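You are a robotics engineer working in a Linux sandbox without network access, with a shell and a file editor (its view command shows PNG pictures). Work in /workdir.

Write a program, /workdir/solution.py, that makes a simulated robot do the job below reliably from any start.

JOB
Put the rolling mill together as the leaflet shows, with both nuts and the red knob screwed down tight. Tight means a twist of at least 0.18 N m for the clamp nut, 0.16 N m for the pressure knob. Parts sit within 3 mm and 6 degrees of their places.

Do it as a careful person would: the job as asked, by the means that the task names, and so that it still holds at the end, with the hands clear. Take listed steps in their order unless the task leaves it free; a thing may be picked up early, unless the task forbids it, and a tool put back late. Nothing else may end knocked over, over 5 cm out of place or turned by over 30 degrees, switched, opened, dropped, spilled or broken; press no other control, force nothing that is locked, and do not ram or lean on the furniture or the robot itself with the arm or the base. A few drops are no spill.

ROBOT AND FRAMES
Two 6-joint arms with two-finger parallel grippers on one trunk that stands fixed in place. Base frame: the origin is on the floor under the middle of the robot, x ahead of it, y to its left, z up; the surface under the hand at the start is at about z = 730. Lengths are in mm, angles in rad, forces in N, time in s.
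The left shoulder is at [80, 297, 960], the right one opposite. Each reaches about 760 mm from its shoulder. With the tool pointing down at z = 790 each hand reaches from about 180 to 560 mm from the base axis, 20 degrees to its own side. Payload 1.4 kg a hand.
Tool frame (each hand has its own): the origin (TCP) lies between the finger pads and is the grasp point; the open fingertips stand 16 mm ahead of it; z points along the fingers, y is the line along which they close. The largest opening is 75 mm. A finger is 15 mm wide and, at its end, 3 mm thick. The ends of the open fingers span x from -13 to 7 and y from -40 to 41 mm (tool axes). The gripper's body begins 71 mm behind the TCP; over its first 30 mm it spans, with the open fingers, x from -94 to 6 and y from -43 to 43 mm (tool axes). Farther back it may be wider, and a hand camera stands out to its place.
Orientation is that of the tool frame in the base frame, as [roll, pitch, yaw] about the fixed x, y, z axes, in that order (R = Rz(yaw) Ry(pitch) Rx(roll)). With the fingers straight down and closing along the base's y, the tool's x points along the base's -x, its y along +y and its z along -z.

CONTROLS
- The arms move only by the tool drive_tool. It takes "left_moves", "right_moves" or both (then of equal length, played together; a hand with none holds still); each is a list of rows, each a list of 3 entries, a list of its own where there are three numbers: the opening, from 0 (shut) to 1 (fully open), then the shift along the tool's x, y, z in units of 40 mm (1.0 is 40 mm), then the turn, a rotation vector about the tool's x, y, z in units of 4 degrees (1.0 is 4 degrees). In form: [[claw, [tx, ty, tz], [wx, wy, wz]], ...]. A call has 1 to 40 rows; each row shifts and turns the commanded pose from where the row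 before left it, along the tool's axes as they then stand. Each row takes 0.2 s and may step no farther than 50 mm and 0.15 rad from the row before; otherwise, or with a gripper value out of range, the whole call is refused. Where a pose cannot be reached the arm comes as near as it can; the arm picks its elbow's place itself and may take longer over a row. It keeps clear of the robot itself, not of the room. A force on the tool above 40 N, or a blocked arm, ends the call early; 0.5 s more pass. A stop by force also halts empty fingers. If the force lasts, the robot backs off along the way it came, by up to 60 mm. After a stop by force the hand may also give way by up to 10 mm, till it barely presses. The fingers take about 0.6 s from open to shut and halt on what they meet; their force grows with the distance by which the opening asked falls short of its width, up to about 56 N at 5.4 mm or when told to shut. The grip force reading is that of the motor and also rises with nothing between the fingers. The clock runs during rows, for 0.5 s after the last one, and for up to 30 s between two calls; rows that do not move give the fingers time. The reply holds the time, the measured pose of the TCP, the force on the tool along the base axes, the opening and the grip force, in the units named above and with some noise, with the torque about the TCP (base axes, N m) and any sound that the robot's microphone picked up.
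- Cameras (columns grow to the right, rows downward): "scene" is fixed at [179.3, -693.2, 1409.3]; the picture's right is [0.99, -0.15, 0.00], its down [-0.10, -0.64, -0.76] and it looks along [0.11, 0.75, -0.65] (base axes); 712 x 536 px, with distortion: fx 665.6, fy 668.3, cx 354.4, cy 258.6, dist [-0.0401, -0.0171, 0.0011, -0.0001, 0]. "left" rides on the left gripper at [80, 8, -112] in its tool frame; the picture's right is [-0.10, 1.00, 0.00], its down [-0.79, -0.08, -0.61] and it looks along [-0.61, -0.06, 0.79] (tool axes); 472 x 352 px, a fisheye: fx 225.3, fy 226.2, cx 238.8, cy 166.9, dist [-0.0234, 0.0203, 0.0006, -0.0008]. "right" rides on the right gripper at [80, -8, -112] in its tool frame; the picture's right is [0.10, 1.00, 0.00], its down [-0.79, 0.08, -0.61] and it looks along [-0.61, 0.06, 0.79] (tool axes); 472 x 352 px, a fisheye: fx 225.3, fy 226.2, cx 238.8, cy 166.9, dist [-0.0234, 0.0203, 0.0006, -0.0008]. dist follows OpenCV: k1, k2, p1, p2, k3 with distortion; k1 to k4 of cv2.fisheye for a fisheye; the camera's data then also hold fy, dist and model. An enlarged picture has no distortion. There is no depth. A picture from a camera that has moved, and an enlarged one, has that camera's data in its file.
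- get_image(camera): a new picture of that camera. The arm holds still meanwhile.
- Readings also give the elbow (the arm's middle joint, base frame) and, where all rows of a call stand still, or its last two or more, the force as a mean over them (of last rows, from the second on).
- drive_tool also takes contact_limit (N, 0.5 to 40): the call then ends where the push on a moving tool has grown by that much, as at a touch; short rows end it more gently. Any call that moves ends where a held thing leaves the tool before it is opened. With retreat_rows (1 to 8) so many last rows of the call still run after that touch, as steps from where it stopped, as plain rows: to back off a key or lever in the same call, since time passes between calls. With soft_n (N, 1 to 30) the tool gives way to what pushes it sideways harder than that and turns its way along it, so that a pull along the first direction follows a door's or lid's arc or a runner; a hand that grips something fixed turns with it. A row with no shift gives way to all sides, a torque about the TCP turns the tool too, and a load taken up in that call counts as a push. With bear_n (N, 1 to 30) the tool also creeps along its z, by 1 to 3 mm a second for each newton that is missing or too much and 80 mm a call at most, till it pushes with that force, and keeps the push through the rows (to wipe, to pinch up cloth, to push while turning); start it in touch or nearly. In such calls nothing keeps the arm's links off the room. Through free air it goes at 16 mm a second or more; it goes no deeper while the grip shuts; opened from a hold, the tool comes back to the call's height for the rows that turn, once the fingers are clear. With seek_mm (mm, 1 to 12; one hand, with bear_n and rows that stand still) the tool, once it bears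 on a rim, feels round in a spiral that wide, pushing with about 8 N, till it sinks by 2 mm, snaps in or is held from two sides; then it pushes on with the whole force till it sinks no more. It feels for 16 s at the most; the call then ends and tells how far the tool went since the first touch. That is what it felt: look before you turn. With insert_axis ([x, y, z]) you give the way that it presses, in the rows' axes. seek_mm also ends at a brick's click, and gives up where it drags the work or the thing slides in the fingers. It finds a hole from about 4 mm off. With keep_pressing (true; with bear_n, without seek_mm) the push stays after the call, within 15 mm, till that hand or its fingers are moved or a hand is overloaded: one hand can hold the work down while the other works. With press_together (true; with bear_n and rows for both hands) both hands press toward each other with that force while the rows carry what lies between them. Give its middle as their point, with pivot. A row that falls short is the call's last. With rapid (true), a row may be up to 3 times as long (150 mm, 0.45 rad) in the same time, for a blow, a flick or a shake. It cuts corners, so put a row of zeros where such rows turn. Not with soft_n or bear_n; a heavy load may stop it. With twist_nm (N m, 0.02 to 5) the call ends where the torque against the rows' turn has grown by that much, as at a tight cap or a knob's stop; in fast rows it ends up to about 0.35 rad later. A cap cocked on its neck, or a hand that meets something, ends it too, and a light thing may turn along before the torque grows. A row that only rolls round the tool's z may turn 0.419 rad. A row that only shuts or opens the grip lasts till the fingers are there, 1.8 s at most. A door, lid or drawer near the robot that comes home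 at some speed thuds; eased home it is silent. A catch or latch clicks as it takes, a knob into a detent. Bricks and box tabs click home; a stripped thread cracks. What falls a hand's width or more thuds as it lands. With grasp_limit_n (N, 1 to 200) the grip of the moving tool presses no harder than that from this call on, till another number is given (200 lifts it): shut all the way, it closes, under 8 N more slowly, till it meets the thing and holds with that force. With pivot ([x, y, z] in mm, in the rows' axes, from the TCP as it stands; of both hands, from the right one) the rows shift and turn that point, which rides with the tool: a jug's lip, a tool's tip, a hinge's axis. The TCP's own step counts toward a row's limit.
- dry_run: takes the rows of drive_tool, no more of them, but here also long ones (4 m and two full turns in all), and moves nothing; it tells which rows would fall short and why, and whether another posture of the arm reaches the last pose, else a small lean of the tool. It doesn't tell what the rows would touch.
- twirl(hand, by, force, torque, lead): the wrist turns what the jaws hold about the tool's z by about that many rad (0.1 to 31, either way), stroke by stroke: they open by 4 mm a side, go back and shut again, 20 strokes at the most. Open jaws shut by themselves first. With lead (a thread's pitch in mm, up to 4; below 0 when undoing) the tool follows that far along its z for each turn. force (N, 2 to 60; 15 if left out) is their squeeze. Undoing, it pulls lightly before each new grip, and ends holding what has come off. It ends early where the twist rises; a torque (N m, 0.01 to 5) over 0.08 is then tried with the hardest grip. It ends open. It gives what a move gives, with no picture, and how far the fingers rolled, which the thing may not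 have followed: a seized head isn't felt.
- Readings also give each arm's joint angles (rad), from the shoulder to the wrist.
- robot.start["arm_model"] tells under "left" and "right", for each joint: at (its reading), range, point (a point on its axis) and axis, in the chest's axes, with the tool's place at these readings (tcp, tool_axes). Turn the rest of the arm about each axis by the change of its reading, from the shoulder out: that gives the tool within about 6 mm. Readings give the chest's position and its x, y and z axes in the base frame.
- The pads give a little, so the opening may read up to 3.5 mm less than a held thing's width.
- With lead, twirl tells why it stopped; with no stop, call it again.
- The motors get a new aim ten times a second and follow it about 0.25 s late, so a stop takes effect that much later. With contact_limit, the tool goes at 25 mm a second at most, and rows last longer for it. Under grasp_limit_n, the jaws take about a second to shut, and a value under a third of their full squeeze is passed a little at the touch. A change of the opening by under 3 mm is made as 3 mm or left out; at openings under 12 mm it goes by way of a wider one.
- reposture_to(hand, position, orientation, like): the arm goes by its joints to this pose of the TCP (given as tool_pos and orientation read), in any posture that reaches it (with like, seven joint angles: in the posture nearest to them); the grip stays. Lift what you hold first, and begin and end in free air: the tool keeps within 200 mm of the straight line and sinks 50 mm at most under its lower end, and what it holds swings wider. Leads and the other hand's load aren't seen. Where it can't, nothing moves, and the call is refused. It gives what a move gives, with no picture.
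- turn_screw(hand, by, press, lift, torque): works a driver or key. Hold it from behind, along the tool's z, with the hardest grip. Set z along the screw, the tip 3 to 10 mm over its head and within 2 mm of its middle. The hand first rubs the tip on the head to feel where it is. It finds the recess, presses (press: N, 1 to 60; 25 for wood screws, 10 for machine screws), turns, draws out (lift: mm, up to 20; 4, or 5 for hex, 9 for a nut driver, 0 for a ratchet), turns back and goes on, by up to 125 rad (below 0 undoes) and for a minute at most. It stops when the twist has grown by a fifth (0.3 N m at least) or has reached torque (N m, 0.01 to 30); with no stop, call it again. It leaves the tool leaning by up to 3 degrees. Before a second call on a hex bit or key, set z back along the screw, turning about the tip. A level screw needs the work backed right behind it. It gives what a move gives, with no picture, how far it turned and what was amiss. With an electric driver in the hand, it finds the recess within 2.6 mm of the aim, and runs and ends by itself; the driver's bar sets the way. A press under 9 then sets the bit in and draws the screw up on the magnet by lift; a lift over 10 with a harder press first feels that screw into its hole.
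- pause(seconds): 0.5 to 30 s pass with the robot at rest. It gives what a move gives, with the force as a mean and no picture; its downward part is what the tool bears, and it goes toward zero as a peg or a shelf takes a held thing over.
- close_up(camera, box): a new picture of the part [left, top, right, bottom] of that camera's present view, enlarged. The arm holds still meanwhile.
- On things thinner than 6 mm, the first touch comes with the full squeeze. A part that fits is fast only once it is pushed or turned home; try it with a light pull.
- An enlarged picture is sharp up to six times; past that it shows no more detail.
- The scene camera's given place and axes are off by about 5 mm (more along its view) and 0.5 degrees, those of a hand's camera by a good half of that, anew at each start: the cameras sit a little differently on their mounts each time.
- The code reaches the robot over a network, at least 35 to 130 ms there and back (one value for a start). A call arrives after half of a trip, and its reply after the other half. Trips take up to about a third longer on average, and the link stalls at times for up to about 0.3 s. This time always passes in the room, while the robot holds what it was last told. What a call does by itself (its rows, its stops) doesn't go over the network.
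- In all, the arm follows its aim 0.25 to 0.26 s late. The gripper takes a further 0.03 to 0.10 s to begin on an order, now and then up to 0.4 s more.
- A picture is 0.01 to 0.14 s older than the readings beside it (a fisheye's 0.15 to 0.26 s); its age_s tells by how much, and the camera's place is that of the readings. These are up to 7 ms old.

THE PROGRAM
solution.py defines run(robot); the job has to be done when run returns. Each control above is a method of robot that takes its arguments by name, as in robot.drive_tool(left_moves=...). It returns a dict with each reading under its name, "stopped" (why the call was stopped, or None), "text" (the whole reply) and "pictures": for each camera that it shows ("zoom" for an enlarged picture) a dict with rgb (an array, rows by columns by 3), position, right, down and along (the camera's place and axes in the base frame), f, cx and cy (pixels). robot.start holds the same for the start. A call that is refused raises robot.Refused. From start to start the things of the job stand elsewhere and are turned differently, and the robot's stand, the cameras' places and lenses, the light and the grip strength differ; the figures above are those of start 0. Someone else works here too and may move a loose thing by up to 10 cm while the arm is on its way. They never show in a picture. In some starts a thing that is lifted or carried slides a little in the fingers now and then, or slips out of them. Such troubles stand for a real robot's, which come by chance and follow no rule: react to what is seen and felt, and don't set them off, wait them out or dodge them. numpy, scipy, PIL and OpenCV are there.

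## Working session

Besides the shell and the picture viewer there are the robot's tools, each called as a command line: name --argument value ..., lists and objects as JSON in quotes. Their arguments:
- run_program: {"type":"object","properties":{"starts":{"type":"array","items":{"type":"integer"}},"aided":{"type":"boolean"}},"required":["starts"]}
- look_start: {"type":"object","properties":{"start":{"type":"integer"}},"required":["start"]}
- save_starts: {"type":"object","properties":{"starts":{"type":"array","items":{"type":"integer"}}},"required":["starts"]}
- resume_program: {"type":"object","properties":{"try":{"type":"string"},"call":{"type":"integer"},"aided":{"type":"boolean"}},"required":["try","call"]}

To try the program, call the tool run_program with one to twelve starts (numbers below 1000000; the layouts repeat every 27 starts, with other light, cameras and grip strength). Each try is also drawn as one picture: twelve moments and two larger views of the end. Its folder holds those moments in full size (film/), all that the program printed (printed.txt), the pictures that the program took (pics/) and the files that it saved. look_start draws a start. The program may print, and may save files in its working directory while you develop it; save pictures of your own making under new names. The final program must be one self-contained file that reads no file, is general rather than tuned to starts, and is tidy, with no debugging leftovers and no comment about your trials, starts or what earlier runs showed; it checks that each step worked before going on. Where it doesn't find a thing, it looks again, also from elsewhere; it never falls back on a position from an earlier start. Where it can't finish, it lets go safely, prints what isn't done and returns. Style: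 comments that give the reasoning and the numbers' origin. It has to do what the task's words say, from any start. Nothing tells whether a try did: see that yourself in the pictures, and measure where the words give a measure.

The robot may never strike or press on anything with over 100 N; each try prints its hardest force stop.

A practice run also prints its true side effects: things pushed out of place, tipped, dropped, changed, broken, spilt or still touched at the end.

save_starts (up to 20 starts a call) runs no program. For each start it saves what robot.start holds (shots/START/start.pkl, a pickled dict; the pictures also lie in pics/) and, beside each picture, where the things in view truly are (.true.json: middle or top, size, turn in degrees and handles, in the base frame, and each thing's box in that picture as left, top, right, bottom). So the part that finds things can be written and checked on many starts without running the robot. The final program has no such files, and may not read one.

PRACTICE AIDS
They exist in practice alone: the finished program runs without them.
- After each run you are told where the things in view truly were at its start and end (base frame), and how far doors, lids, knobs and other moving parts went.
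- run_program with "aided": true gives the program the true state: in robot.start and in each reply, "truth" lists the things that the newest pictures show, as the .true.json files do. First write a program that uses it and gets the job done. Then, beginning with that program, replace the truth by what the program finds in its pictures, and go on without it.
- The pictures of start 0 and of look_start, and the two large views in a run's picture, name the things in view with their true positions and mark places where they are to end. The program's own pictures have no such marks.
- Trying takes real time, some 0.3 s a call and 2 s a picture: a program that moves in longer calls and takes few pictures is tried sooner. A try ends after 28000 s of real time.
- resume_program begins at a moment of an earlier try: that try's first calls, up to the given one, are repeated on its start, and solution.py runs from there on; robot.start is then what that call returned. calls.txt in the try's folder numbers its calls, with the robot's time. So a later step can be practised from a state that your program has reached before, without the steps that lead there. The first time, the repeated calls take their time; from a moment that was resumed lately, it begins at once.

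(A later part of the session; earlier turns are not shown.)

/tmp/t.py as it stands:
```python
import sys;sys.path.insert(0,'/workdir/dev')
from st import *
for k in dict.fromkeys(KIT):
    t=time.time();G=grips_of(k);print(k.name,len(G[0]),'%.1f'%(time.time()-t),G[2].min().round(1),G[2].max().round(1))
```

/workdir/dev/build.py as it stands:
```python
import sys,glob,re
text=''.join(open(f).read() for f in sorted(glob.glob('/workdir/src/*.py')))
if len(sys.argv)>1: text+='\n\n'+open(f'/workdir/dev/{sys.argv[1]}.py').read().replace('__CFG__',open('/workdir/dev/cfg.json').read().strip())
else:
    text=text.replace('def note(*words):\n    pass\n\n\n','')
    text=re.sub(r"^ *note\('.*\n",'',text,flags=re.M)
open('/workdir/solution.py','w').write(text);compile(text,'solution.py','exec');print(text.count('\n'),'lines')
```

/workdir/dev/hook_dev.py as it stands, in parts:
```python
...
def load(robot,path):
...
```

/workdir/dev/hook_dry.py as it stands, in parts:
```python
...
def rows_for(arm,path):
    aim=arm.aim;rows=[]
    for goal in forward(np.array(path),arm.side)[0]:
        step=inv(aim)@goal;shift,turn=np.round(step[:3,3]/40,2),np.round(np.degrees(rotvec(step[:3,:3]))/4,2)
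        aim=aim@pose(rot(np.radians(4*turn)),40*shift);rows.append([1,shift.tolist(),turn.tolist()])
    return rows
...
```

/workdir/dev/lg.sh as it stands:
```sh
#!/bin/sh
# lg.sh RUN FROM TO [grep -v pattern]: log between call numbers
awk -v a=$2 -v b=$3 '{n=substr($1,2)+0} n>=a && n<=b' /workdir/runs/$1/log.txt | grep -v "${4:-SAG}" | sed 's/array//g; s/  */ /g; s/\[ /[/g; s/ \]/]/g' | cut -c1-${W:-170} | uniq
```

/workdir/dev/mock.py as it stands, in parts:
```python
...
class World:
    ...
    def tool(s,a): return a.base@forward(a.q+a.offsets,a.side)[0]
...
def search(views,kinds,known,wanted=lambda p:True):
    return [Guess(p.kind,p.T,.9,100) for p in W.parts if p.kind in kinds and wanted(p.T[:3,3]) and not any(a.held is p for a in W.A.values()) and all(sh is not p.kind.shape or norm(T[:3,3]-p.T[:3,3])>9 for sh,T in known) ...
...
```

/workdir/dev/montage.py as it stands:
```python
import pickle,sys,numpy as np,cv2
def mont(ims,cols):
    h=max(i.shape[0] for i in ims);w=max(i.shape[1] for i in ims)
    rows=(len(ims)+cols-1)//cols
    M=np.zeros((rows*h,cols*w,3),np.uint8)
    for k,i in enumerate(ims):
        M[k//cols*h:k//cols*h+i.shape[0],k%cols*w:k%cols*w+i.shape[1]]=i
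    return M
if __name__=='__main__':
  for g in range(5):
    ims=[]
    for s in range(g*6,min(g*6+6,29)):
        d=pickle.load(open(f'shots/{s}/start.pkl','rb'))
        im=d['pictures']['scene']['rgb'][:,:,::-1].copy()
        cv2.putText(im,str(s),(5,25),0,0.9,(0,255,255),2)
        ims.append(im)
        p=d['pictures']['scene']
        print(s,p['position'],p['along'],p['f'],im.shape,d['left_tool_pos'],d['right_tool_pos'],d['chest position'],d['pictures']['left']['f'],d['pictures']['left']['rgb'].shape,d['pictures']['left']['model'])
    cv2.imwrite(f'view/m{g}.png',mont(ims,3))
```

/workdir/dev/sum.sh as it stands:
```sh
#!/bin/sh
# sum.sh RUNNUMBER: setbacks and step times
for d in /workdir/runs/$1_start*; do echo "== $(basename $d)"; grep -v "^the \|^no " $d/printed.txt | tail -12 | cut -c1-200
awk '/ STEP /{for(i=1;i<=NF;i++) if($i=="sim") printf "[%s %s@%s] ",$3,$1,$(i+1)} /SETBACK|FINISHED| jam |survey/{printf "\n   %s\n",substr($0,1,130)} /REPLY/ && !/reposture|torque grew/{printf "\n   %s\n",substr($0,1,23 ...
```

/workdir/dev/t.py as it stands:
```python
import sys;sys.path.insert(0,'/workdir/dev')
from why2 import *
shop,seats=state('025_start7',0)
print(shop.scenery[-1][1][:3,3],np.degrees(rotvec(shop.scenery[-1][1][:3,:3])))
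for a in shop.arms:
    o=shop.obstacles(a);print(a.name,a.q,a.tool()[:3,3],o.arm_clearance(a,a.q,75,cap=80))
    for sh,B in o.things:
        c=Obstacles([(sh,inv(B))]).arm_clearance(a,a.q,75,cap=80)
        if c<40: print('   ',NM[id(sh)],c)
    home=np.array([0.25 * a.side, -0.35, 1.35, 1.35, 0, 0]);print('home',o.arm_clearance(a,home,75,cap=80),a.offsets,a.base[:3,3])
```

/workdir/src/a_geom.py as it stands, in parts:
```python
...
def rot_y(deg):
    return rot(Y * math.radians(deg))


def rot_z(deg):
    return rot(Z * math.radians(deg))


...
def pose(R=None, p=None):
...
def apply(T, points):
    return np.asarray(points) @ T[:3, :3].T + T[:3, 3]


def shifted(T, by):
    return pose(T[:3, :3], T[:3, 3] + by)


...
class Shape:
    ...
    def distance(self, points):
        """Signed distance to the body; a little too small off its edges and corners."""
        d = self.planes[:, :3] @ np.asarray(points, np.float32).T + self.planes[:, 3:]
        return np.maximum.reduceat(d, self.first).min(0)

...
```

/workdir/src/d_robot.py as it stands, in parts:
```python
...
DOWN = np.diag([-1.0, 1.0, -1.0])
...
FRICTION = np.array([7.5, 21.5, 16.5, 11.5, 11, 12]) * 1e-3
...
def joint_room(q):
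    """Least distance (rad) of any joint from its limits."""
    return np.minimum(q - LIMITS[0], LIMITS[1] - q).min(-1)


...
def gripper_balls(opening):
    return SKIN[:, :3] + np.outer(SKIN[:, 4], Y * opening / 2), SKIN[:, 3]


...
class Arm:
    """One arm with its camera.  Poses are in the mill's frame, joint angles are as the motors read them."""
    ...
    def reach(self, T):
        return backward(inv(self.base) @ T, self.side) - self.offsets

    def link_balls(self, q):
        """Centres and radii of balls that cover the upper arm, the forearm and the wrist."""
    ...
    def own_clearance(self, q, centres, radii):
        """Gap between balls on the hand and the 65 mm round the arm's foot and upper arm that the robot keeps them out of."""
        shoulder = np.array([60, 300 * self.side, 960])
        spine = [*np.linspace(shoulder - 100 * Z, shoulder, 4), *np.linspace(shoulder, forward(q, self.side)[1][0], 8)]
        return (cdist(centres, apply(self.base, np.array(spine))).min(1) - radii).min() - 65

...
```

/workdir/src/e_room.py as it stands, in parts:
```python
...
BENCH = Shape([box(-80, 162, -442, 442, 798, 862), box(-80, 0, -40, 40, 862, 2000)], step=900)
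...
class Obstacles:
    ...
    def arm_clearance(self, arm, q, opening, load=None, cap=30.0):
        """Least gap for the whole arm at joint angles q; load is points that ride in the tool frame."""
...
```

```bash
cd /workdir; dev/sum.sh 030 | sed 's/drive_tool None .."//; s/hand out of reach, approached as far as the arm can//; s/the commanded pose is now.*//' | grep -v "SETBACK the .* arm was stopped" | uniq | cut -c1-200
```

```text
== 030_start41
FAILED 15
final [True, True, True]
   c86 survey 14 missing ['clamp nut', 'pressure knob'] 115 321
[-1 c86@224] [0 c86@224] [1 c124@336] 
   c156 jam [ 2.5  1.5 60.4  0.5 -1.4  0.7]
   c166 jam [ 1.6  0.6 60.3  0.  -1.3  0.4]
   c180 jam [ 1.5  1.  60.2  0.6 -1.3  0.9]
   c190 jam [ 1.3  0.9 60.5 -0.1 -1.5  0.6]
[2 c210@572] 
   c225 REPLY drive_tool stopped in row 6 (left hand): the held thing left the tool; 
   c265 REPLY drive_tool stopped in row 9 (left hand): the held thing left the tool; 
[3 c313@829] [4 c353@912] [5 c395@1000] [6 c463@1153] [7 c504@1238] [8 c568@1418] [9 c600@1477] [10 c688@1713] [11 c760@1875] [12 c789@1934] [13 c816@1982] [14 c971@2298] [15 c1126@2625] 
   c1126 SETBACK no way to take the pressure knob was found
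   c1135 SETBACK no way to take the pressure knob was found
   c1139 SETBACK no way to take the pressure knob was found
   c1143 SETBACK no way to take the pressure knob was found
   c1147 SETBACK no way to take the pressure knob was found
   c1151 SETBACK no way to take the pressure knob was found
   c1155 SETBACK no way to take the pressure knob was found
   c1159 SETBACK no way to take the pressure knob was found
[16 c1159@2698] 
   c1171 FINISHED 2739.20 4465.55
== 030_start42
FAILED 14
final [True, True, True]
   c85 survey 16 missing [] 69 286
[-1 c85@201] 
   c98 SETBACK the hand did not get round the clamp nut
[0 c99@278] [1 c141@369] [2 c203@518] [3 c246@624] [4 c286@718] [5 c326@803] [6 c381@918] [7 c412@981] [8 c484@1209] [9 c517@1278] 
   c558 SETBACK the left arm cannot follow a straight line there
[10 c614@1530] 
   c744 survey 16 missing [] 49 2788
   c878 survey 16 missing [] 37 3148
   c961 SETBACK no hand wheel was found
   c999 survey 16 missing [] 46 3468
   c1134 survey 16 missing [] 31 3831
   c1218 SETBACK no hand wheel was found
   c1256 survey 16 missing [] 55 4140
   c1383 survey 16 missing [] 32 4475
   c1463 SETBACK no hand wheel was found
   c1501 survey 16 missing [] 45 4769
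   c1625 survey 16 missing [] 28 5081
[11 c1731@4840] [12 c1772@4920] [13 c1805@4983] [14 c1953@5314] 
   c1970 REPLY drive_tool stopped in row 7 (left hand): the held thing left the tool; 
   c2030 survey 16 missing [] 38 6470
   c2035 SETBACK no way to take the clamp nut was found
   c2039 SETBACK no way to take the clamp nut was found
   c2043 SETBACK no way to take the clamp nut was found
   c2047 SETBACK no way to take the clamp nut was found
   c2051 SETBACK no way to take the clamp nut was found
   c2055 SETBACK no way to take the clamp nut was found
   c2059 SETBACK no way to take the clamp nut was found
[15 c2059@5564] 
   c2098 SETBACK the hand did not get round the pressure knob
   c2114 REPLY drive_tool stopped in row 8 (left hand): the held thing left the tool; 
   c2218 SETBACK the pressure knob is not where it was
[16 c2273@6072] 
   c2286 FINISHED 6115.60 7439.22
== 030_start49
FAILED 11
   c85 survey 15 missing ['gear guard'] 104 307
[-1 c85@207] [0 c85@207] [1 c122@316] 
   c149 SETBACK the short bearing block is not where it was
[2 c189@489] [3 c234@595] [4 c262@654] [5 c296@724] 
   c302 REPLY drive_tool None ["right : row 28 (row 28: the arm would meet the robot's body; short by 6.0 mm and 0.0 rad)"]
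   c318 REPLY drive_tool None ["left : row 5 (row 5: the arm would meet the robot's body; short by 4.0 mm and 0.0 rad)"]
   c333 REPLY drive_tool None ["right : row 1 (row 1: the arm would meet the robot's body; short by 5.0 mm and 0.0 rad)"]
   c334 REPLY drive_tool None ["right : row 1 (row 1: the arm would meet the robot's body; short by 13.0 mm and 0.035 rad)"]
   c349 REPLY drive_tool None ["left : row 3 (row 3: the arm would meet the robot's body; short by 5.0 mm and 0.0 rad)"]
   c360 REPLY drive_tool None ["right : row 32 (row 32: the arm would meet the robot's body; short by 5.0 mm and 0.0 rad)"]
   c408 jam [ 0.5 -2.7 13.4 -3.2  1.7  1.1]
[6 c433@1110] [7 c472@1205] [8 c512@1302] [9 c579@1486] 
   c621 jam [0.3 1.  6.  3.1 0.5 0.2]
[10 c639@1614] [11 c693@1723] 
   c707 SETBACK the hand did not get round the feed rest
   c752 REPLY drive_tool stopped in row 17 (right hand): the held thing left the tool; 
   c844 jam [ 6.7  0.2  7.6  0.2 -1.5 -0.4]
   c852 REPLY drive_tool None ["right : row 2 (row 2: the arm would meet the robot's body; short by 11.0 mm and 0.035 rad)"]
   c853 REPLY drive_tool None ["right : row 1 (row 1: the arm would meet the robot's body; short by 4.0 mm and 0.017 rad)"]
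   c855 REPLY drive_tool None ["right : row 3 (row 3: the arm would meet the robot's body; short by 3.0 mm and 0.0 rad)"]
   c897 jam [14.4  4.7 13.3  1.6 -5.  -0.7]
   c912 REPLY drive_tool None ["right : row 1 (row 1: the arm would meet the robot's body; short by 15.0 mm and 0.017 rad)"]
   c915 REPLY drive_tool None ["right : row 3 (row 3: the arm would meet the robot's body; short by 5.0 mm and 0.0 rad)"]
   c935 REPLY drive_tool None ["right : row 1 (row 1: the arm would meet the robot's body; short by 23.0 mm and 0.017 rad)"]
   c938 REPLY drive_tool None ["right : row 5 (row 5: the arm would meet the robot's body; short by 6.0 mm and 0.017 rad)"]
   c985 jam [ 6.7 -0.6  6.4  1.2 -1.3 -0. ]
   c990 REPLY drive_tool None ["right : row 6 (row 6: the arm would meet the robot's body; short by 3.0 mm and 0.0 rad)"]
   c993 REPLY drive_tool None ["right : row 4 (row 4: the arm would meet the robot's body; short by 7.0 mm and 0.0 rad)"]
   c1034 jam [ 4.6  1.   7.5  0.1 -1.1 -0.5]
   c1042 REPLY drive_tool None ["right : row 2 (row 2: the arm would meet the robot's body; short by 12.0 mm and 0.035 rad)"]
   c1057 FINISHED 2742.90 4091.32
== 030_start55
final [True, True, True]
   c86 survey 16 missing [] 103 319
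[-1 c86@211] [0 c86@211] 
   c93 SETBACK the short bearing block is not where it was
[1 c129@350] [2 c171@447] [3 c211@545] [4 c248@624] [5 c280@694] [6 c339@830] [7 c381@917] [8 c423@1027] [9 c486@1193] 
   c521 jam [ 2.5  4.9  7.5  1.2 -0.7 -0.2]
   c531 jam [ 3.9  2.6  6.9  0.8 -0.7 -0.3]
[10 c552@1359] [11 c600@1464] [12 c666@1637] [13 c708@1724] [14 c800@1974] [15 c904@2239] [16 c1013@2519] 
   c1023 FINISHED 2552.30 4074.05
```

```bash
cd /workdir && W=200 dev/lg.sh 030_start49 296 362 'inspect\|fit\|bearing\|SETBACK\|reposture' | cut -c1-190 | head -50
```

```text
c296 measure 0.75 197.12 [0.1 -0.2 0.5 1.3 -0.1 -0.] 0.42
c296 STEP 5 dimpled roller real 990 cpu 164 sim 724 {'drive_tool': 623, 'close_up': 151}
c300 found [-152. 49. 8.] 86.71 [('dimpled roller', ([-151., 59., 17.]), ([-0.3, 0. , 1.]))] 1009
c300 route dimpled roller r tilt16 x[-0.2 -0.9 -0.3] w34+14 s0 @[-152. 53. 24.] > r tilt21 x[0.1 -1. -0.2] w34+16 s0 @[-2. -6. 92.]
c302 REPLY drive_tool None ["right hand out of reach, approached as far as the arm can: row 28 (row 28: the arm would meet the robot's body; short by 6.0 mm and 0.0 rad)"]
c311 found [-153. 47. 17.] 86.71 [('dimpled roller', ([-149., 58., 17.]), ([-0.1, -0. , 1.]))] 1048
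c311 route dimpled roller l tilt31 x[0.1 0.9 -0.5] w34+9 s0 @[-150. 53. 24.] > l tilt33 x[-0.1 0.9 -0.5] w34+16 s0 @[2. -5. 93.]
c315 near [0.7 2.3 0.7]
c316 SAG left None [-709.0, 150.0, 2487.0, 357.0, -491.0, -1000.0] [-2.0, -1.6, -0.2, -0.1, 0.8, 1.9]
c317 near [1.5 0.8 0.2]
c318 REPLY drive_tool None ["left hand out of reach, approached as far as the arm can: row 5 (row 5: the arm would meet the robot's body; short by 4.0 mm and 0.0 rad)"]
c325 found [-150. 47. 16.] 86.71 [('dimpled roller', ([-149., 58., 17.]), ([0.1, 0. , 1.]))] 1085
c325 route dimpled roller r tilt31 x[-0.2 -0.8 -0.5] w34+22 s0 @[-147. 62. 24.] > r tilt33 x[0.1 -0.9 -0.5] w34+16 s0 @[-2. 5. 93.]
c332 near [4.6 6.9 1.9]
c333 REPLY drive_tool None ["right hand out of reach, approached as far as the arm can: row 1 (row 1: the arm would meet the robot's body; short by 5.0 mm and 0.0 rad)"]
c334 REPLY drive_tool None ["right hand out of reach, approached as far as the arm can: row 1 (row 1: the arm would meet the robot's body; short by 13.0 mm and 0.035 rad)"]
c343 found [-153. 46. 16.] 86.71 [('dimpled roller', ([-147., 59., 17.]), ([-0.1, -0. , 1.]))] 1128
c343 route dimpled roller l tilt17 x[0.2 1. -0.3] w34+9 s0 @[-144. 73. 22.] > l tilt15 x[-0. 1. -0.3] w34+16 s0 @[-0. 14. 91.]
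c348 near [0.8 1.6 2.4]
c349 REPLY drive_tool None ["left hand out of reach, approached as far as the arm can: row 3 (row 3: the arm would meet the robot's body; short by 5.0 mm and 0.0 rad)"]
c356 found [-151. 47. 16.] 86.71 [('dimpled roller', ([-148., 58., 17.]), ([-0.3, -0. , 1.]))] 1162
c356 route dimpled roller r tilt1 x[-0.2 -1. 0.] w34+14 s0 @[-152. 38. 21.] > r tilt30 x[-0. -1. -0.] w34+16 s6 @[-2. -20. 89.]
c360 REPLY drive_tool None ["right hand out of reach, approached as far as the arm can: row 32 (row 32: the arm would meet the robot's body; short by 5.0 mm and 0.0 rad)"]
```

View /workdir/runs/030_start49/film.png

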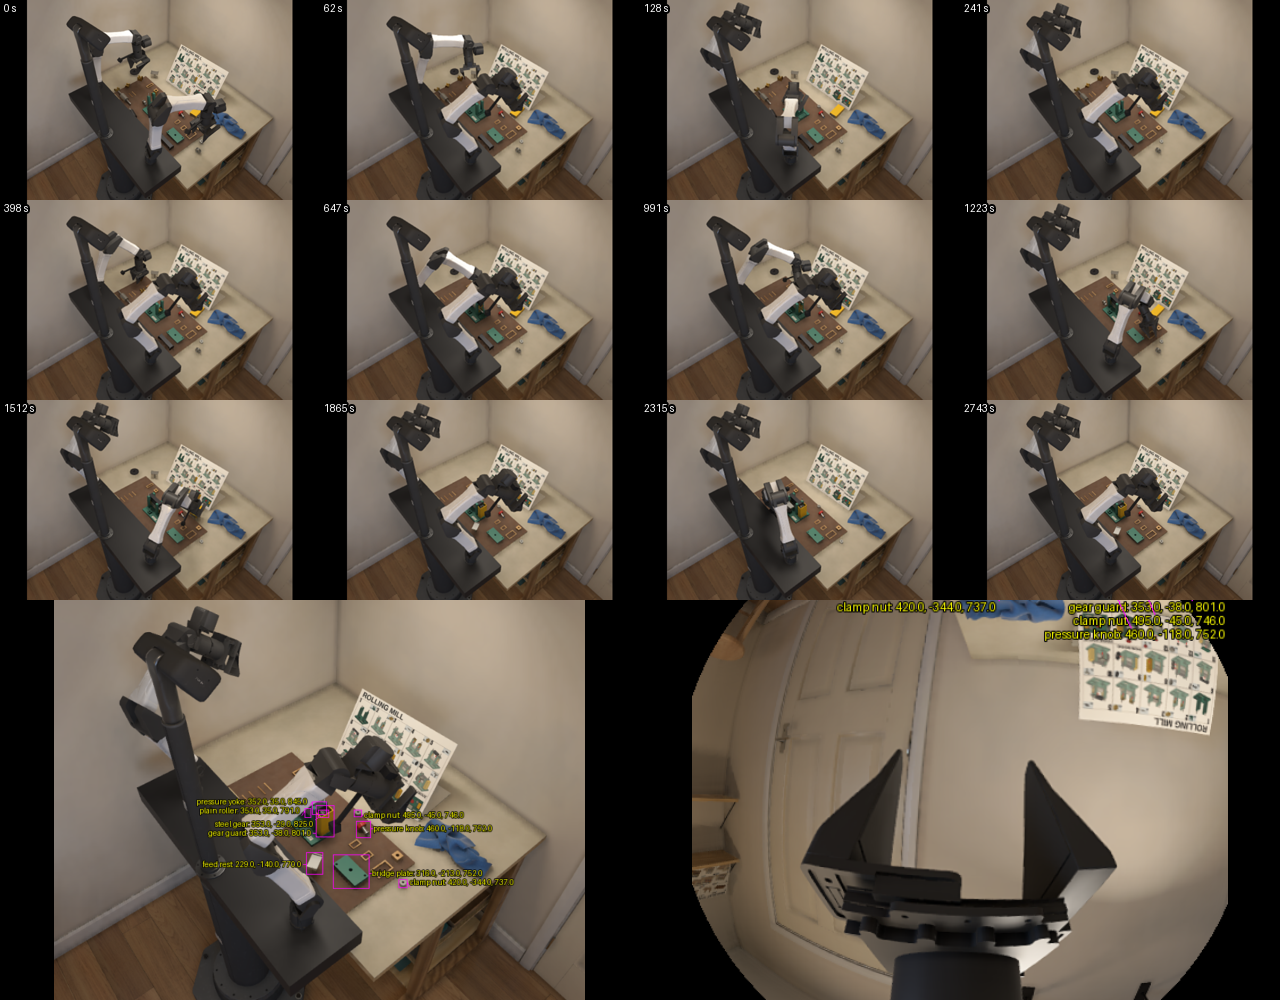

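```bash
cd /workdir && grep -l dry_run dev/*.py; ls -t dev/*.py | head -20; cat $(grep -l dry_run dev/hook*.py | tail -1); ls runs | tail -22
```

```text
dev/hook_dry.py
dev/mock.py
dev/st.py
dev/hook_dev.py
dev/jumps.py
dev/green.py
dev/hook_dry2.py
dev/hook_dry.py
dev/t.py
dev/build.py
dev/takeable.py
dev/why2.py
dev/why.py
dev/recal.py
dev/lib.py
dev/x_screw.py
dev/x_twirl.py
dev/hook_exp.py
dev/v.py
dev/sag.py
dev/plan.py
import pickle,traceback,sys,time
np.set_printoptions(precision=2,suppress=True,linewidth=200)
def rows_for(arm,path):
    aim=arm.aim;rows=[]
    for goal in forward(np.array(path),arm.side)[0]:
        step=inv(aim)@goal;shift,turn=np.round(step[:3,3]/40,2),np.round(np.degrees(rotvec(step[:3,:3]))/4,2)
        aim=aim@pose(rot(np.radians(4*turn)),40*shift);rows.append([1,shift.tolist(),turn.tolist()])
    return rows
def run(robot):
  try:
    shop=Fitter(robot)
    for arm in shop.arms: arm.base=arm.usual_base=pose(p=[0,0,-739])
    shop.scenery=[(Shape([box(170,1000,-900,900,-60,150),box(590,1000,-900,900,150,260)],step=900),HERE)]
    for arm in shop.arms[::-1]: shop.park(arm)
    rng=np.random.default_rng(0);data=[];t0=time.time()
    while time.time()-t0<420:
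        arm=shop.arms[len(data)%4==3];q=rng.uniform(LIMITS[0]+.06,LIMITS[1]-.06)
        if len(data)%2: q[2]=rng.uniform(2.0,2.99)
        T=arm.tool(q)
        if T[2,2]>.1 or T[2,3]<0 or T[2,3]>400 or T[0,3]<140 or Obstacles([(BENCH,arm.base)]).arm_clearance(arm,q,75)<10: continue
        path=np.linspace(arm.q,q,25)[1:]
        try: text=robot.dry_run(**{arm.name+'_moves':rows_for(arm,path)})['text']
        except robot.Refused as e: text='REFUSED '+str(e)
        data.append((arm.side,path,text))
    pickle.dump(data,open('dry.pkl','wb'))
    arm=shop.arms[0]
    for q in ([-0.33,-0.87,2.66,0.63,-0.13,-0.31],[-1.3,-0.1,2.75,0.25,1.01,-1.95]):
        path=paced([arm.q,np.array(q)],45);print(min(arm.tool(p)[2,3] for p in path));print(robot.dry_run(left_moves=rows_for(arm,path))['text'][-400:]);arm.follow(path);print(arm.q,gap(arm.aim,arm.reading));print(arm.reply['text'])
    shop.park(arm);print(arm.q)
  except Exception: traceback.print_exc(file=sys.stdout)
021_start1
022_start1
023_start1
024_start0
024_start21
024_start3
024_start5
025_start12
025_start14
025_start5
025_start7
026_start7
027_start7
028_start7
029_start1
029_start12
029_start18
029_start7
030_start41
030_start42
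030_start49
030_start55
```

```bash
cd /workdir && python - <<'EOF'
import pickle,glob,collections,re
for f in glob.glob('runs/02[678]*/dry*.pkl'):
    d=pickle.load(open(f,'rb'));print(f,len(d))
    c=collections.Counter(re.sub(r'[-\d.]+','#',x[2].split('\n')[-1] if 0 else x[2])[:260] for x in d)
    for k,v in c.most_common(8): print(v,repr(k))
    for x in d:
        if 'body' in x[2]: print(x[2][:900]);break
EOF
```

```text
runs/027_start7/dry.pkl 2569
2470 'every row is in reach'
12 "left hand would fall short: row # (row #: the arm would meet the robot's body; short by # mm and # rad; no clear posture reaches the last pose from here; it does with the tool turned by [#, #, #] rad about the base axes)"
11 "left hand would fall short: row #, # (row #: the arm would meet the robot's body; short by # mm and # rad; no clear posture reaches the last pose from here; it does with the tool turned by [#, #, #] rad about the base axes)"
8 "right hand would fall short: row # (row #: the arm would meet the robot's body; short by # mm and # rad; no clear posture reaches the last pose from here; it does with the tool turned by [#, #, #] rad about the base axes)"
6 "right hand would fall short: row #, #, #, # (row #: the arm would meet the robot's body; short by # mm and # rad; no clear posture reaches the last pose from here; it does with the tool turned by [#, #, #] rad about the base axes)"
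6 "left hand would fall short: row #, #, #, #, # (row #: the arm would meet the robot's body; short by # mm and # rad; no clear posture reaches the last pose from here; it does with the tool turned by [#, #, #] rad about the base axes)"
5 "right hand would fall short: row #, #, # (row #: the arm would meet the robot's body; short by # mm and # rad; no clear posture reaches the last pose from here; it does with the tool turned by [#, #, #] rad about the base axes)"
5 "left hand would fall short: row #, #, #, # (row #: the arm would meet the robot's body; short by # mm and # rad; no clear posture reaches the last pose from here; it does with the tool turned by [#, #, #] rad about the base axes)"
right hand would fall short: row 23, 24 (row 23: the arm would meet the robot's body; short by 7.0 mm and 0.035 rad; no clear posture reaches the last pose from here; it does with the tool turned by [0.07, 0.227, -0.122] rad about the base axes)
```

```bash
cd /workdir && python - <<'EOF'
s=open('dev/hook_dry.py').read()
i=s.index('    while time.time()');j=s.index("    pickle.dump(data")
s=s[:i]+'''    while time.time()-t0<330:
        arm=shop.arms[len(data)%2];O=Obstacles([(BENCH,arm.base)])
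        R=rot_z(rng.uniform(0,360))@rot_y(rng.uniform(0,80))@DOWN@rot_z(rng.uniform(0,360));way=rot_y(-rng.choice([0,0,30,60,85]))@X
        T=pose(R,np.array([rng.uniform(60,200) if way[2]>.9 else 170,rng.uniform(-560,560),rng.uniform(-10,140) if len(data)%10<9 else rng.uniform(100,400)])+330*way)
        Ts=np.array([shifted(T,-k*3*way) for k in range(150)]);q=arm.reach(Ts);ok=joint_room(q)>.04;op=rng.choice([20,45,75])
        if ok.sum()<28: continue
        k=0
        while k<150 and (c:=O.arm_clearance(arm,q[k],op,cap=100) if ok[k] else 5)>-2: k+=max(1,int(c/3))
        if k>=150 or k<27 or not ok[k-27:k+1].all() or Ts[k,2,3]<-15: continue
        path=np.vstack([np.linspace(arm.q,q[k-27],13)[1:],q[k-26:k+1]]);rows=[[op/75,*r[1:]] for r in rows_for(arm,path)]
        try: text=robot.dry_run(**{arm.name+'_moves':rows})['text']
        except robot.Refused as e: text='REFUSED '+str(e)
        data.append((arm.side,path,text,op))
    pickle.dump(data,open('dry.pkl','wb'));print(len(data))
  except Exception: traceback.print_exc(file=sys.stdout)
'''
open('dev/hook_dry3.py','w').write(s)
EOF
python dev/build.py hook_dry3
```

```text
2419 lines
```

run_program --starts '[49]' --aided true

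```text
start 49: the program ran to its end; ended at 232 s after 1591 calls; force stops 0; side effects: none; picture: runs/031_start49/film.png
truly, at the start (base frame, mm): short bearing block middle [331.0, 349.0, 748.0], turned -54.0 degrees; short bearing block middle [249.0, 368.0, 744.0], turned 90.0 degrees; tall bearing block middle [430.0, 151.0, 756.0], turned 103.0 degrees; tall bearing block middle [446.0, 347.0, 756.0], turned 30.0 degrees; plain roller middle [243.0, 257.0, 756.0], turned -90.0 degrees; dimpled roller middle [201.0, 80.0, 756.0], turned -101.0 degrees; pressure yoke middle [239.0, -213.0, 752.0], turned -90.0 degrees; bridge plate middle [316.0, -213.0, 752.0], turned -90.0 degrees; steel gear middle [355.0, -379.0, 747.0], turned -168.0 degrees; steel gear middle [324.0, 128.0, 756.0], turned 178.0 degrees; gear guard middle [566.0, -153.0, 744.0], turned 10.0 degrees; hand wheel middle [464.0, 453.0, 740.0], turned 135.0 degrees; feed rest middle [552.0, 302.0, 761.0], turned -49.0 degrees; clamp nut middle [420.0, -344.0, 737.0], turned 75.0 degrees; clamp nut middle [495.0, -45.0, 746.0], turned 161.0 degrees; pressure knob middle [460.0, -118.0, 752.0], turned -95.0 degrees
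truly, at the end (base frame, mm): short bearing block middle [331.0, 349.0, 748.0], turned -54.0 degrees; short bearing block middle [249.0, 368.0, 744.0], turned 90.0 degrees; tall bearing block middle [430.0, 151.0, 756.0], turned 103.0 degrees; tall bearing block middle [446.0, 347.0, 756.0], turned 30.0 degrees; plain roller middle [243.0, 257.0, 756.0], turned -90.0 degrees; dimpled roller middle [201.0, 80.0, 756.0], turned -101.0 degrees; pressure yoke middle [239.0, -213.0, 752.0], turned -90.0 degrees; bridge plate middle [316.0, -213.0, 752.0], turned -90.0 degrees; steel gear middle [355.0, -379.0, 747.0], turned -168.0 degrees; steel gear middle [324.0, 128.0, 756.0], turned 178.0 degrees; gear guard middle [566.0, -153.0, 744.0], turned 10.0 degrees; hand wheel middle [464.0, 453.0, 740.0], turned 135.0 degrees; feed rest middle [552.0, 302.0, 761.0], turned -49.0 degrees; clamp nut middle [420.0, -344.0, 737.0], turned 75.0 degrees; clamp nut middle [495.0, -45.0, 746.0], turned 161.0 degrees; pressure knob middle [460.0, -118.0, 752.0], turned -95.0 degrees
1589
```

```bash
cd /workdir/dev && cat > body.py <<'EOF'
from lib import *
import re,collections,types
D=pickle.load(open('/workdir/runs/031_start49/dry.pkl','rb'))
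start=pickle.load(open('/workdir/shots/0/start.pkl','rb'));R=types.SimpleNamespace(start=start);ARM={1:Arm(R,'left'),-1:Arm(R,'right')}
S=[];c=collections.Counter()
for side,path,text,op in D:
    m=re.search(r'\(row (\d+): ([^;]*); short by ([\d.]+) mm and ([\d.]+)',text)
    c[m.group(2) if m else text[:40]]+=1
    if m and 'body' in m.group(2) and int(m.group(1))>14: S.append((side,path[int(m.group(1))-2],op,float(m.group(3)),float(m.group(4)),path[13:int(m.group(1))-2]))
FREE=[(side,path[-1],op) for side,path,text,op in D if text.startswith('every')]
if __name__=='__main__':
    print(c,len(S))
    G=collections.defaultdict(list)
    for side,q,op,sh,sr,_ in S:
        a=ARM[side];T=a.tool(q);cen,r=gripper_balls(op);P=apply(T,cen);lc,lr=a.link_balls(q)
        d=np.r_[BENCH.distance(P)-r,BENCH.distance(lc)-lr];i=d.argmin();p=np.vstack([P,lc])[i]
        part='link%d'%(i-len(P)) if i>=len(P) else 'tip' if cen[i,2]>-20 else 'finger' if r[i]==0 else {6:'rail',14:'body',33:'wrist',10:'stalk',22:'cam'}[r[i]]
        face='pole' if p[2]>900 and p[0]<100 and abs(p[1])<130 else 'top' if p[0]<162 and p[2]>862 else 'front' if 798<p[2]<862 else 'edge' if p[2]>862 else 'under'
        if a.own_clearance(q,P,r)<8: face='column'
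        if abs(p[1])>440: face='end'
        G[face,part].append(d[i])
    for k in sorted(G): print(k,len(G[k]),np.percentile(G[k],[0,10,50,90,100]).round())
    print(np.percentile([s[3] for s in S],[0,10,50,90,100]))
EOF
OMP_NUM_THREADS=1 python body.py
```

```text
Counter({"the arm would meet the robot's body": 802, 'every row is in reach': 756, 'the arm would meet the other arm': 31}) 796
('column', 'body') 1 [0. 0. 0. 0. 0.]
('column', 'cam') 4 [ 2.  3.  6. 14. 17.]
('column', 'finger') 7 [-2. -1.  0. 15. 24.]
('column', 'tip') 9 [ 6.  7. 12. 28. 31.]
('edge', 'body') 30 [-1.  0.  9. 15. 20.]
('edge', 'cam') 8 [-2.  1.  9. 17. 18.]
('edge', 'finger') 105 [ 1.  3.  9. 18. 25.]
('edge', 'link10') 1 [5. 5. 5. 5. 5.]
('edge', 'link11') 2 [-0.  0.  3.  6.  6.]
('edge', 'link9') 1 [-1. -1. -1. -1. -1.]
('edge', 'rail') 24 [-1.  5. 11. 19. 20.]
('edge', 'stalk') 1 [3. 3. 3. 3. 3.]
('edge', 'tip') 82 [ 1.  2.  9. 18. 66.]
('edge', 'wrist') 1 [1. 1. 1. 1. 1.]
('end', 'body') 9 [ 2.  3.  9. 15. 18.]
('end', 'cam') 3 [ 5.  6. 10. 10. 10.]
('end', 'finger') 26 [-2.  0.  6. 16. 22.]
('end', 'rail') 4 [ 6.  9. 14. 15. 16.]
('end', 'tip') 13 [-2.  1.  4. 16. 25.]
('front', 'body') 15 [-1. -1.  7. 17. 18.]
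('front', 'cam') 12 [-2. -2. -0.  8. 16.]
('front', 'finger') 133 [-2. -1.  1. 15. 24.]
('front', 'link10') 2 [-2. -1. -1. -1. -1.]
('front', 'link9') 1 [-2. -2. -2. -2. -2.]
('front', 'rail') 13 [ 5. 13. 21. 25. 25.]
('front', 'tip') 154 [-2. -2.  2. 15. 26.]
('pole', 'cam') 1 [-0. -0. -0. -0. -0.]
('pole', 'link3') 2 [12. 12. 13. 13. 13.]
('pole', 'link4') 1 [9. 9. 9. 9. 9.]
('pole', 'link9') 1 [-2. -2. -2. -2. -2.]
('top', 'cam') 11 [-1.  3.  6. 10. 15.]
('top', 'finger') 18 [ 0.  0.  3.  9. 10.]
('top', 'link0') 1 [75. 75. 75. 75. 75.]
('top', 'link3') 4 [27. 28. 32. 53. 61.]
('top', 'tip') 36 [ 0.  1.  4. 21. 76.]
('under', 'body') 2 [12. 12. 13. 14. 15.]
('under', 'cam') 1 [10. 10. 10. 10. 10.]
('under', 'finger') 20 [ 3.  4. 12. 17. 21.]
('under', 'rail') 1 [16. 16. 16. 16. 16.]
('under', 'tip') 36 [ 1.  3. 11. 21. 26.]
[3. 3. 4. 6. 7.]
```

```bash
cd /workdir/dev && sed 's/cen,r=gripper_balls(op)/cen,r=gripper_balls(75)/' body.py > t.py && OMP_NUM_THREADS=1 python t.py | awk '$3>7'
```

```text
Counter({"the arm would meet the robot's body": 802, 'every row is in reach': 756, 'the arm would meet the other arm': 31}) 796
('column', 'finger') 8 [-2. -2. -1.  7. 24.]
('column', 'tip') 21 [-7. -3.  7. 37. 72.]
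('edge', 'body') 8 [-1. -0.  1.  5.  7.]
('edge', 'finger') 14 [1. 1. 2. 4. 7.]
('edge', 'tip') 10 [ 0.  0.  1.  7. 51.]
('end', 'finger') 11 [-2. -1. -1.  0.  1.]
('front', 'body') 8 [-1. -1.  2.  6. 10.]
('front', 'cam') 10 [-2. -2. -1.  1.  2.]
('front', 'finger') 298 [-8. -3. -0.  3.  9.]
('front', 'tip') 295 [-10.  -3.  -1.   2.   4.]
('top', 'finger') 22 [0. 0. 1. 1. 5.]
('top', 'tip') 11 [0. 0. 0. 6. 9.]
('under', 'finger') 23 [0. 2. 3. 7. 8.]
('under', 'tip') 22 [1. 2. 2. 3. 4.]
```

```bash
cd /workdir && W=200 dev/lg.sh 030_start49 360 433 'inspect\|fit\|bearing\|SETBACK\|reposture' | cut -c1-170 | head -40; cd dev; cat > t.py <<'EOF'
from body import *
for l in open('/workdir/runs/030_start49/log.txt'):
    w=l.split()
    if w[1]=='SAG':
        q=np.array(eval(l[l.index('['):l.index(']')+1]))/1000;a=ARM[1 if w[2]=='left' else -1]
        def c(q,op): cen,r=gripper_balls(op);return (BENCH.distance(apply(a.tool(q),cen))-r).min()
        W=1.8*FRICTION*[1,1,-1,-1,-1,1]
        if min(c(q+W,75),c(q-W,75))<12: print(w[0],w[2:4],[[round(c(q+s*W,op)) for s in(0,1,-1)] for op in(35,56,75)])
    if 'robot\'s body' in l: print(w[0],l[l.index('(row'):][:9],l[l.index('short by'):][:18])
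EOF
python t.py
```

```text
c360 REPLY drive_tool None ["right hand out of reach, approached as far as the arm can: row 32 (row 32: the arm would meet the robot's body; short by 5.0 mm and 0.0 rad)"
c369 found [-150. 47. 17.] 86.71 [('dimpled roller', ([-149., 59., 17.]), ([-0.2, -0. , 1.]))] 1202
c369 route dimpled roller l tilt47 x[-0. 0.7 -0.7] w34+22 s0 @[-148. 53. 23.] > l tilt52 x[-0.4 0.7 -0.6] w34+16 s6 @[3. -6. 91.]
c373 near [4.1 6.5 2.3]
c374 SAG left None [-493.0, 271.0, 2508.0, 318.0, -793.0, -1168.0] [1.1, -3.7, -1.5, -0.7, 4.9, -1.4]
c375 near [0.7 0.8 0.6]
c377 near [0. 2.3 1.1]
c378 width 33.60 34
c386 SAG left dimpled roller [-463.0, 656.0, 1469.0, 1056.0, -910.0, -901.0] [0.1, -20.3, -19.4, 18.9, -67.0, 13.3]
c388 lined up [1.5 2. 1.4 -0. -0.4 0.3] [-0.1 0.6 -3.9 0.3 -2.2 -0.4]
c389 SAG left dimpled roller [-467.0, 655.0, 1469.0, 1056.0, -908.0, -900.0] [-0.7, -18.5, -20.7, 19.8, -66.9, 9.6]
c391 lined up [0.5 0.6 1.6 0.1 -0.2 0.2] [-0.4 2.6 -4.6 0.8 -3.6 -1.7]
c392 advance 17.00 [0.1 0.4 1.6 0.2 -0.1 0.1]
c393 advance 35.66 [1.6 -0.6 1.5 -0. -0.5 0.1]
c394 SAG left dimpled roller [-468.0, 704.0, 1531.0, 944.0, -908.0, -900.0] [-1.7, -20.3, -18.1, 10.3, -68.0, 10.5]
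c396 lined up [-1.3 1.9 0.8 0.4 0.1 0.3] [-0.9 3.4 -4.5 -1.7 -5. -2.4]
c397 SAG left dimpled roller [-467.0, 707.0, 1526.0, 949.0, -910.0, -903.0] [0.7, -19.3, -16.1, 15.1, -71.5, 10.6]
c399 lined up [1.2 1. 1.5 -0.4 -0.2 -0.] [-0.5 4.3 -3.8 -2.1 -7. -2.8]
c400 SAG left dimpled roller [-473.0, 706.0, 1525.0, 944.0, -902.0, -893.0] [-0.1, -23.7, -17.5, 16.8, -64.5, 10.2]
c402 lined up [-0. -1. -1. 0.3 0.1 0.2] [-0.5 3.7 -3.8 -1.6 -6.3 -3.3]
c403 advance 18.98 [1.2 -2.5 14.8 -1.4 0.2 0.3]
c405 advance 18.98 [0.7 -2.8 14.5 -1.5 -0.2 0.2]
c407 advance 18.98 [0.8 -2.6 14.2 -1.9 -0.2 0.2]
c408 advance 18.98 [0.8 -2.4 13.6 -3.2 1.7 1.1]
c408 jam [0.5 -2.7 13.4 -3.2 1.7 1.1]
c410 SAG left dimpled roller [-471.0, 706.0, 1528.0, 945.0, -909.0, -900.0] [-2.4, -27.0, -17.8, 16.7, -44.7, 12.6]
c412 lined up [-1.3 -2.2 0.4 -1.2 0.7 0.1] [-2.1 0.3 -3.9 -1.3 8.6 -2.4]
c413 SAG left dimpled roller [-471.0, 706.0, 1526.0, 947.0, -907.0, -900.0] [0.2, -29.6, -17.5, 16.9, -43.2, 13.0]
c415 lined up [-1.5 -1.4 -0.8 -0.5 0.3 -0.1] [-1.5 -0.9 -3.8 -1.2 11. -2.1]
c416 SAG left dimpled roller [-471.0, 707.0, 1526.0, 948.0, -907.0, -901.0] [-1.5, -30.6, -12.4, 7.5, -45.5, 18.3]
c418 lined up [-1.1 -0.9 0.2 -0.2 0.2 -0.2] [-1.7 -2.1 -2.2 -4. 11.9 -0.3]
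c419 SAG left dimpled roller [-468.0, 708.0, 1523.0, 954.0, -908.0, -905.0] [0.5, -30.2, -19.8, 15.5, -44.9, 11.5]
c421 lined up [-2.5 -0.5 -1.1 -0.1 0.4 -0.1] [-1.1 -2.8 -3.3 -3.6 12.7 -1.1]
c422 advance 18.83 [0.6 -2.6 14.4 -1.5 -0.3 0.]
c424 advance 18.83 [0.4 -2.2 14.5 -0.9 -0.2 0.4]
c426 advance 18.83 [1.5 -1. 3.4 -0.2 -0.6 0.1]
c427 advance 18.83 [1.8 -0.7 -1.5 -0.4 -0.8 0.]
c429 end [0.2 1. -3.4 -1.3 -0.6 0.5]
c433 measure 0.86 180.49 [-0.4 0.2 -0.3 1. 0. 0.] -0.64
c200 ['left', 'None'] [[39, 49, 27], [30, 41, 18], [21, 31, 9]]
c302 (row 28:  short by 6.0 mm an
c316 ['left', 'None'] [[15, 24, 7], [7, 15, -1], [0, 8, -7]]
c318 (row 5: t short by 4.0 mm an
c333 (row 1: t short by 5.0 mm an
c334 (row 1: t short by 13.0 mm a
c349 (row 3: t short by 5.0 mm an
c360 (row 32:  short by 5.0 mm an
c374 ['left', 'None'] [[31, 40, 21], [21, 30, 11], [12, 21, 3]]
c443 ['right', 'None'] [[38, 46, 27], [28, 37, 17], [19, 27, 8]]
c447 ['right', 'None'] [[36, 44, 26], [27, 35, 16], [17, 25, 7]]
c775 ['left', 'None'] [[24, 32, 17], [19, 26, 12], [13, 19, 6]]
c833 ['right', 'feed'] [[9, 9, 8], [9, 9, 8], [9, 9, 8]]
c836 ['right', 'feed'] [[8, 7, 7], [8, 7, 7], [8, 7, 7]]
c846 ['right', 'feed'] [[8, 7, 7], [8, 7, 7], [8, 7, 7]]
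c849 ['right', 'feed'] [[2, 1, 4], [2, 1, 4], [2, 1, 4]]
c852 (row 2: t short by 11.0 mm a
c853 (row 1: t short by 4.0 mm an
c855 (row 3: t short by 3.0 mm an
c886 ['right', 'feed'] [[8, 8, 7], [8, 8, 7], [8, 8, 7]]
c889 ['right', 'feed'] [[7, 7, 6], [7, 7, 6], [7, 7, 6]]
c899 ['right', 'feed'] [[8, 8, 7], [8, 8, 7], [8, 8, 7]]
c902 ['right', 'feed'] [[7, 6, 5], [7, 6, 5], [7, 6, 5]]
c905 ['right', 'feed'] [[7, 7, 6], [7, 7, 6], [7, 7, 6]]
c908 ['right', 'feed'] [[8, 8, 7], [8, 8, 7], [8, 8, 7]]
c912 (row 1: t short by 15.0 mm a
c915 (row 3: t short by 5.0 mm an
c922 ['right', 'feed'] [[7, 6, 6], [7, 6, 6], [7, 6, 6]]
c925 ['right', 'feed'] [[9, 9, 8], [9, 9, 8], [9, 9, 8]]
c928 ['right', 'feed'] [[8, 8, 7], [8, 8, 7], [8, 8, 7]]
c931 ['right', 'feed'] [[6, 5, 5], [6, 5, 5], [6, 5, 5]]
c935 (row 1: t short by 23.0 mm a
c938 (row 5: t short by 6.0 mm an
c968 ['right', 'feed'] [[9, 8, 8], [9, 8, 8], [9, 8, 8]]
c971 ['right', 'feed'] [[11, 10, 9], [11, 10, 9], [11, 10, 9]]
c974 ['right', 'feed'] [[10, 9, 8], [10, 9, 8], [10, 9, 8]]
c977 ['right', 'feed'] [[9, 9, 8], [9, 9, 8], [9, 9, 8]]
c987 ['right', 'feed'] [[10, 9, 8], [10, 9, 8], [10, 9, 8]]
c990 (row 6: t short by 3.0 mm an
c993 (row 4: t short by 7.0 mm an
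c1023 ['right', 'feed'] [[10, 9, 8], [10, 9, 8], [10, 9, 8]]
c1026 ['right', 'feed'] [[9, 8, 8], [9, 8, 8], [9, 8, 8]]
c1036 ['right', 'feed'] [[9, 8, 8], [9, 8, 8], [9, 8, 8]]
c1039 ['right', 'feed'] [[3, 2, 5], [3, 2, 5], [3, 2, 5]]
c1042 (row 2: t short by 12.0 mm a
```

```bash
cd /workdir && dev/lg.sh 030_start49 693 856 'inspect\|SAG\|SETBACK\|reposture\|near' | cut -c1-150 | awk '$2!="fit" || substr($1,2)+0>825 || (substr($1,2)+0>735 && substr($1,2)+0<753)'
```

```text
c693 measure 0.63 559.75 [0.4 1.9 0.2 0.5 0. 0.3] -0.17
c697 found [203. 269. 23.] 63.76 [('feed rest', ([204., 271., 23.]), ([0., 0., 1.]))] 2510
c697 route feed rest l tilt16 x[-0.7 -0.6 -0.3] w56+19 s0 @[200. 268. 53.] > l tilt15 x[-0.5 0.8 -0.3] w56+19 s0 @[-112. -136. 62.]
c712 found [203. 271. 24.] 63.76 [] 2567
c716 found [203. 271. 24.] 155.76 [('feed rest', ([201., 269., 23.]), ([0., 0., 1.]))] 2578
c716 route feed rest l tilt15 x[-0.6 0.7 -0.3] w34+22 s0 @[194. 276. 51.] > l tilt15 x[0.8 0.5 -0.3] w34+22 s0 @[-101. -135. 60.]
c725 width 33.20 33.80
c732 lined up [0.9 1.2 1.6 0. 0.4 -0.] [-0.6 -0.5 -4. -0.9 -0.2 0.2]
c733 advance 9.56 [-1.1 -2.3 1.5 -0.2 -0.1 0.2]
c737 fit #305 0.85 381.08 [2.1 -1.4 -0.8 -0.6 -0.1 0.5]
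c737 route feed rest r tilt29 x[-0.4 0.8 0.5] w56+19 s0 @[-99. -156. 56.] > r tilt30 x[0.9 0. 0.5] w56+16 s0 @[-67. -0. 67.]
c740 fit #306 0.88 449.86 [-3.1 2.2 -2. -0.4 -0.7 -0.2]
c742 fit #307 0.93 451.68 [0.7 0.8 -1.2 2.1 -0.8 0.1]
c744 fit #308 0.91 396.16 [0.7 -0.9 0.4 -0.9 -0.5 0.1]
c746 fit #309 0.91 393.54 [0.3 -0.3 -0.4 0.1 -0.1 -0.]
c747 width 55.60 55.80
c750 fit #310 0.90 393.39 [-0.5 -0.2 0. -0.3 1.7 0.6]
c752 REPLY drive_tool stopped in row 17 (right hand): the held thing left the tool; the commanded pose is now the measured one ['heard: thud', 'stoppe
c763 found [-65. 1. 32.] 63.76 [] 2725
c767 found [-65. 1. 32.] 155.76 [('feed rest', ([-79., 68., 18.]), ([0. , -0.9, 0.4]))] 2736
c767 route feed rest l tilt9 x[0.7 0.7 0.2] w34+22 s0 @[-67. 80. 45.] > l tilt8 x[-0.5 0.9 0.1] w34+22 s0 @[31. 295. 44.]
c777 width 33.60 33.80
c784 lined up [-0.8 -0.7 -1.1 -0.1 -0. -0.2] [0.5 -3.2 -3.1 -11.6 25.1 -22.5]
c785 advance 6.77 [3. 0.1 1.4 0. -0.6 0.]
c789 route feed rest l tilt50 x[0.3 -0.6 0.8] w34+22 s0 @[33. 296. 39.] > l tilt15 x[0.8 0.5 -0.3] w34+22 s0 @[-101. -135. 60.]
c801 width 33.60 33.80
c809 lined up [1.8 -3.7 4. -0.6 -0.5 0.1] [0.1 -0.5 -0.7 -0.8 -0.1 0.2]
c810 advance 12.03 [-0.3 2.1 -1.4 0.2 -0.2 -0.]
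c814 route feed rest r tilt30 x[-0.4 0.8 0.5] w56+19 s0 @[-100. -153. 56.] > r tilt30 x[0.9 0. 0.5] w56+16 s0 @[-67. -0. 67.]
c824 width 55.30 55.80
c827 fit #334 0.90 393.82 [-0.2 0.9 -0.1 0.8 0.4 0.1]
c830 fit #335 0.94 393.77 [0.2 0.2 0.1 0.6 -0.4 0.]
c831 bearing #336 0.71 904.91 [3.4 -2.2 1.6 -0.3 -1.1 -0.3]
c834 fit #337 0.95 393.71 [0.2 0.1 0. 0.2 -0.3 0.]
c835 bearing #338 0.70 1083.83 [-1.3 1.7 0.4 0.2 -0.1 0.2]
c835 lined up [-0.2 -2. -2.2 -0.4 0.3 -0.1] [-0.3 -2.5 -3.4 -0.2 -1.9 0.]
c837 fit #339 0.95 393.72 [-0. -0. 0. -0. 0. 0.]
c838 bearing #340 0.66 1080.03 [0.2 -0.1 -0. -0. 0. -0.]
c838 lined up [-0.4 -0.7 0.3 -0.2 0.2 -0.2] [0.2 -2.1 -3.1 -0.8 -3.2 0.4]
c839 advance 24.32 [1.7 0.7 11.5 -0.3 -0.7 -0.2]
c841 advance 24.32 [5.4 0.6 12.1 -0.4 -2.3 -0.4]
c843 advance 24.32 [4.8 0.2 7.3 0.1 -1.3 -0.4]
c844 advance 24.32 [6. 0.2 7.1 0.2 -1.5 -0.4]
c844 jam [6.7 0.2 7.6 0.2 -1.5 -0.4]
c847 fit #341 0.93 458.01 [-3.5 -0.4 -1.6 -0.7 7.9 -0.4]
c848 bearing #342 0.68 1076.85 [0.5 -0.5 -0.2 -0.1 0. -0.2]
c848 lined up [-7.3 -6.2 -1.9 -1.4 7.5 -0.4] [2.3 0.7 -13.2 3.6 1.8 -1.]
c850 fit #343 0.92 458.07 [0. -0.2 0.1 -0.4 0.1 0.1]
c851 bearing #344 0.70 1022.45 [-0.1 0. -0. -0. -0. -0.]
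c851 lined up [3.7 2.4 8.3 1.5 0. -0.6] [9.3 18.1 -15.5 11.8 -4.2 1.5]
c852 REPLY drive_tool None ["right hand out of reach, approached as far as the arm can: row 2 (row 2: the arm would meet the robot's body; short by 11
c853 REPLY drive_tool None ["right hand out of reach, approached as far as the arm can: row 1 (row 1: the arm would meet the robot's body; short by 4.
c853 route feed rest hand > r tilt36 x[-0.4 0.7 0.6] w56+19 s0 @[-102. -155. 57.]
c855 REPLY drive_tool None ["right hand out of reach, approached as far as the arm can: row 3 (row 3: the arm would meet the robot's body; short by 3.
c856 route feed rest hand > r tilt36 x[-0.4 0.7 0.6] w56+19 s0 @[-102. -155. 57.]
```

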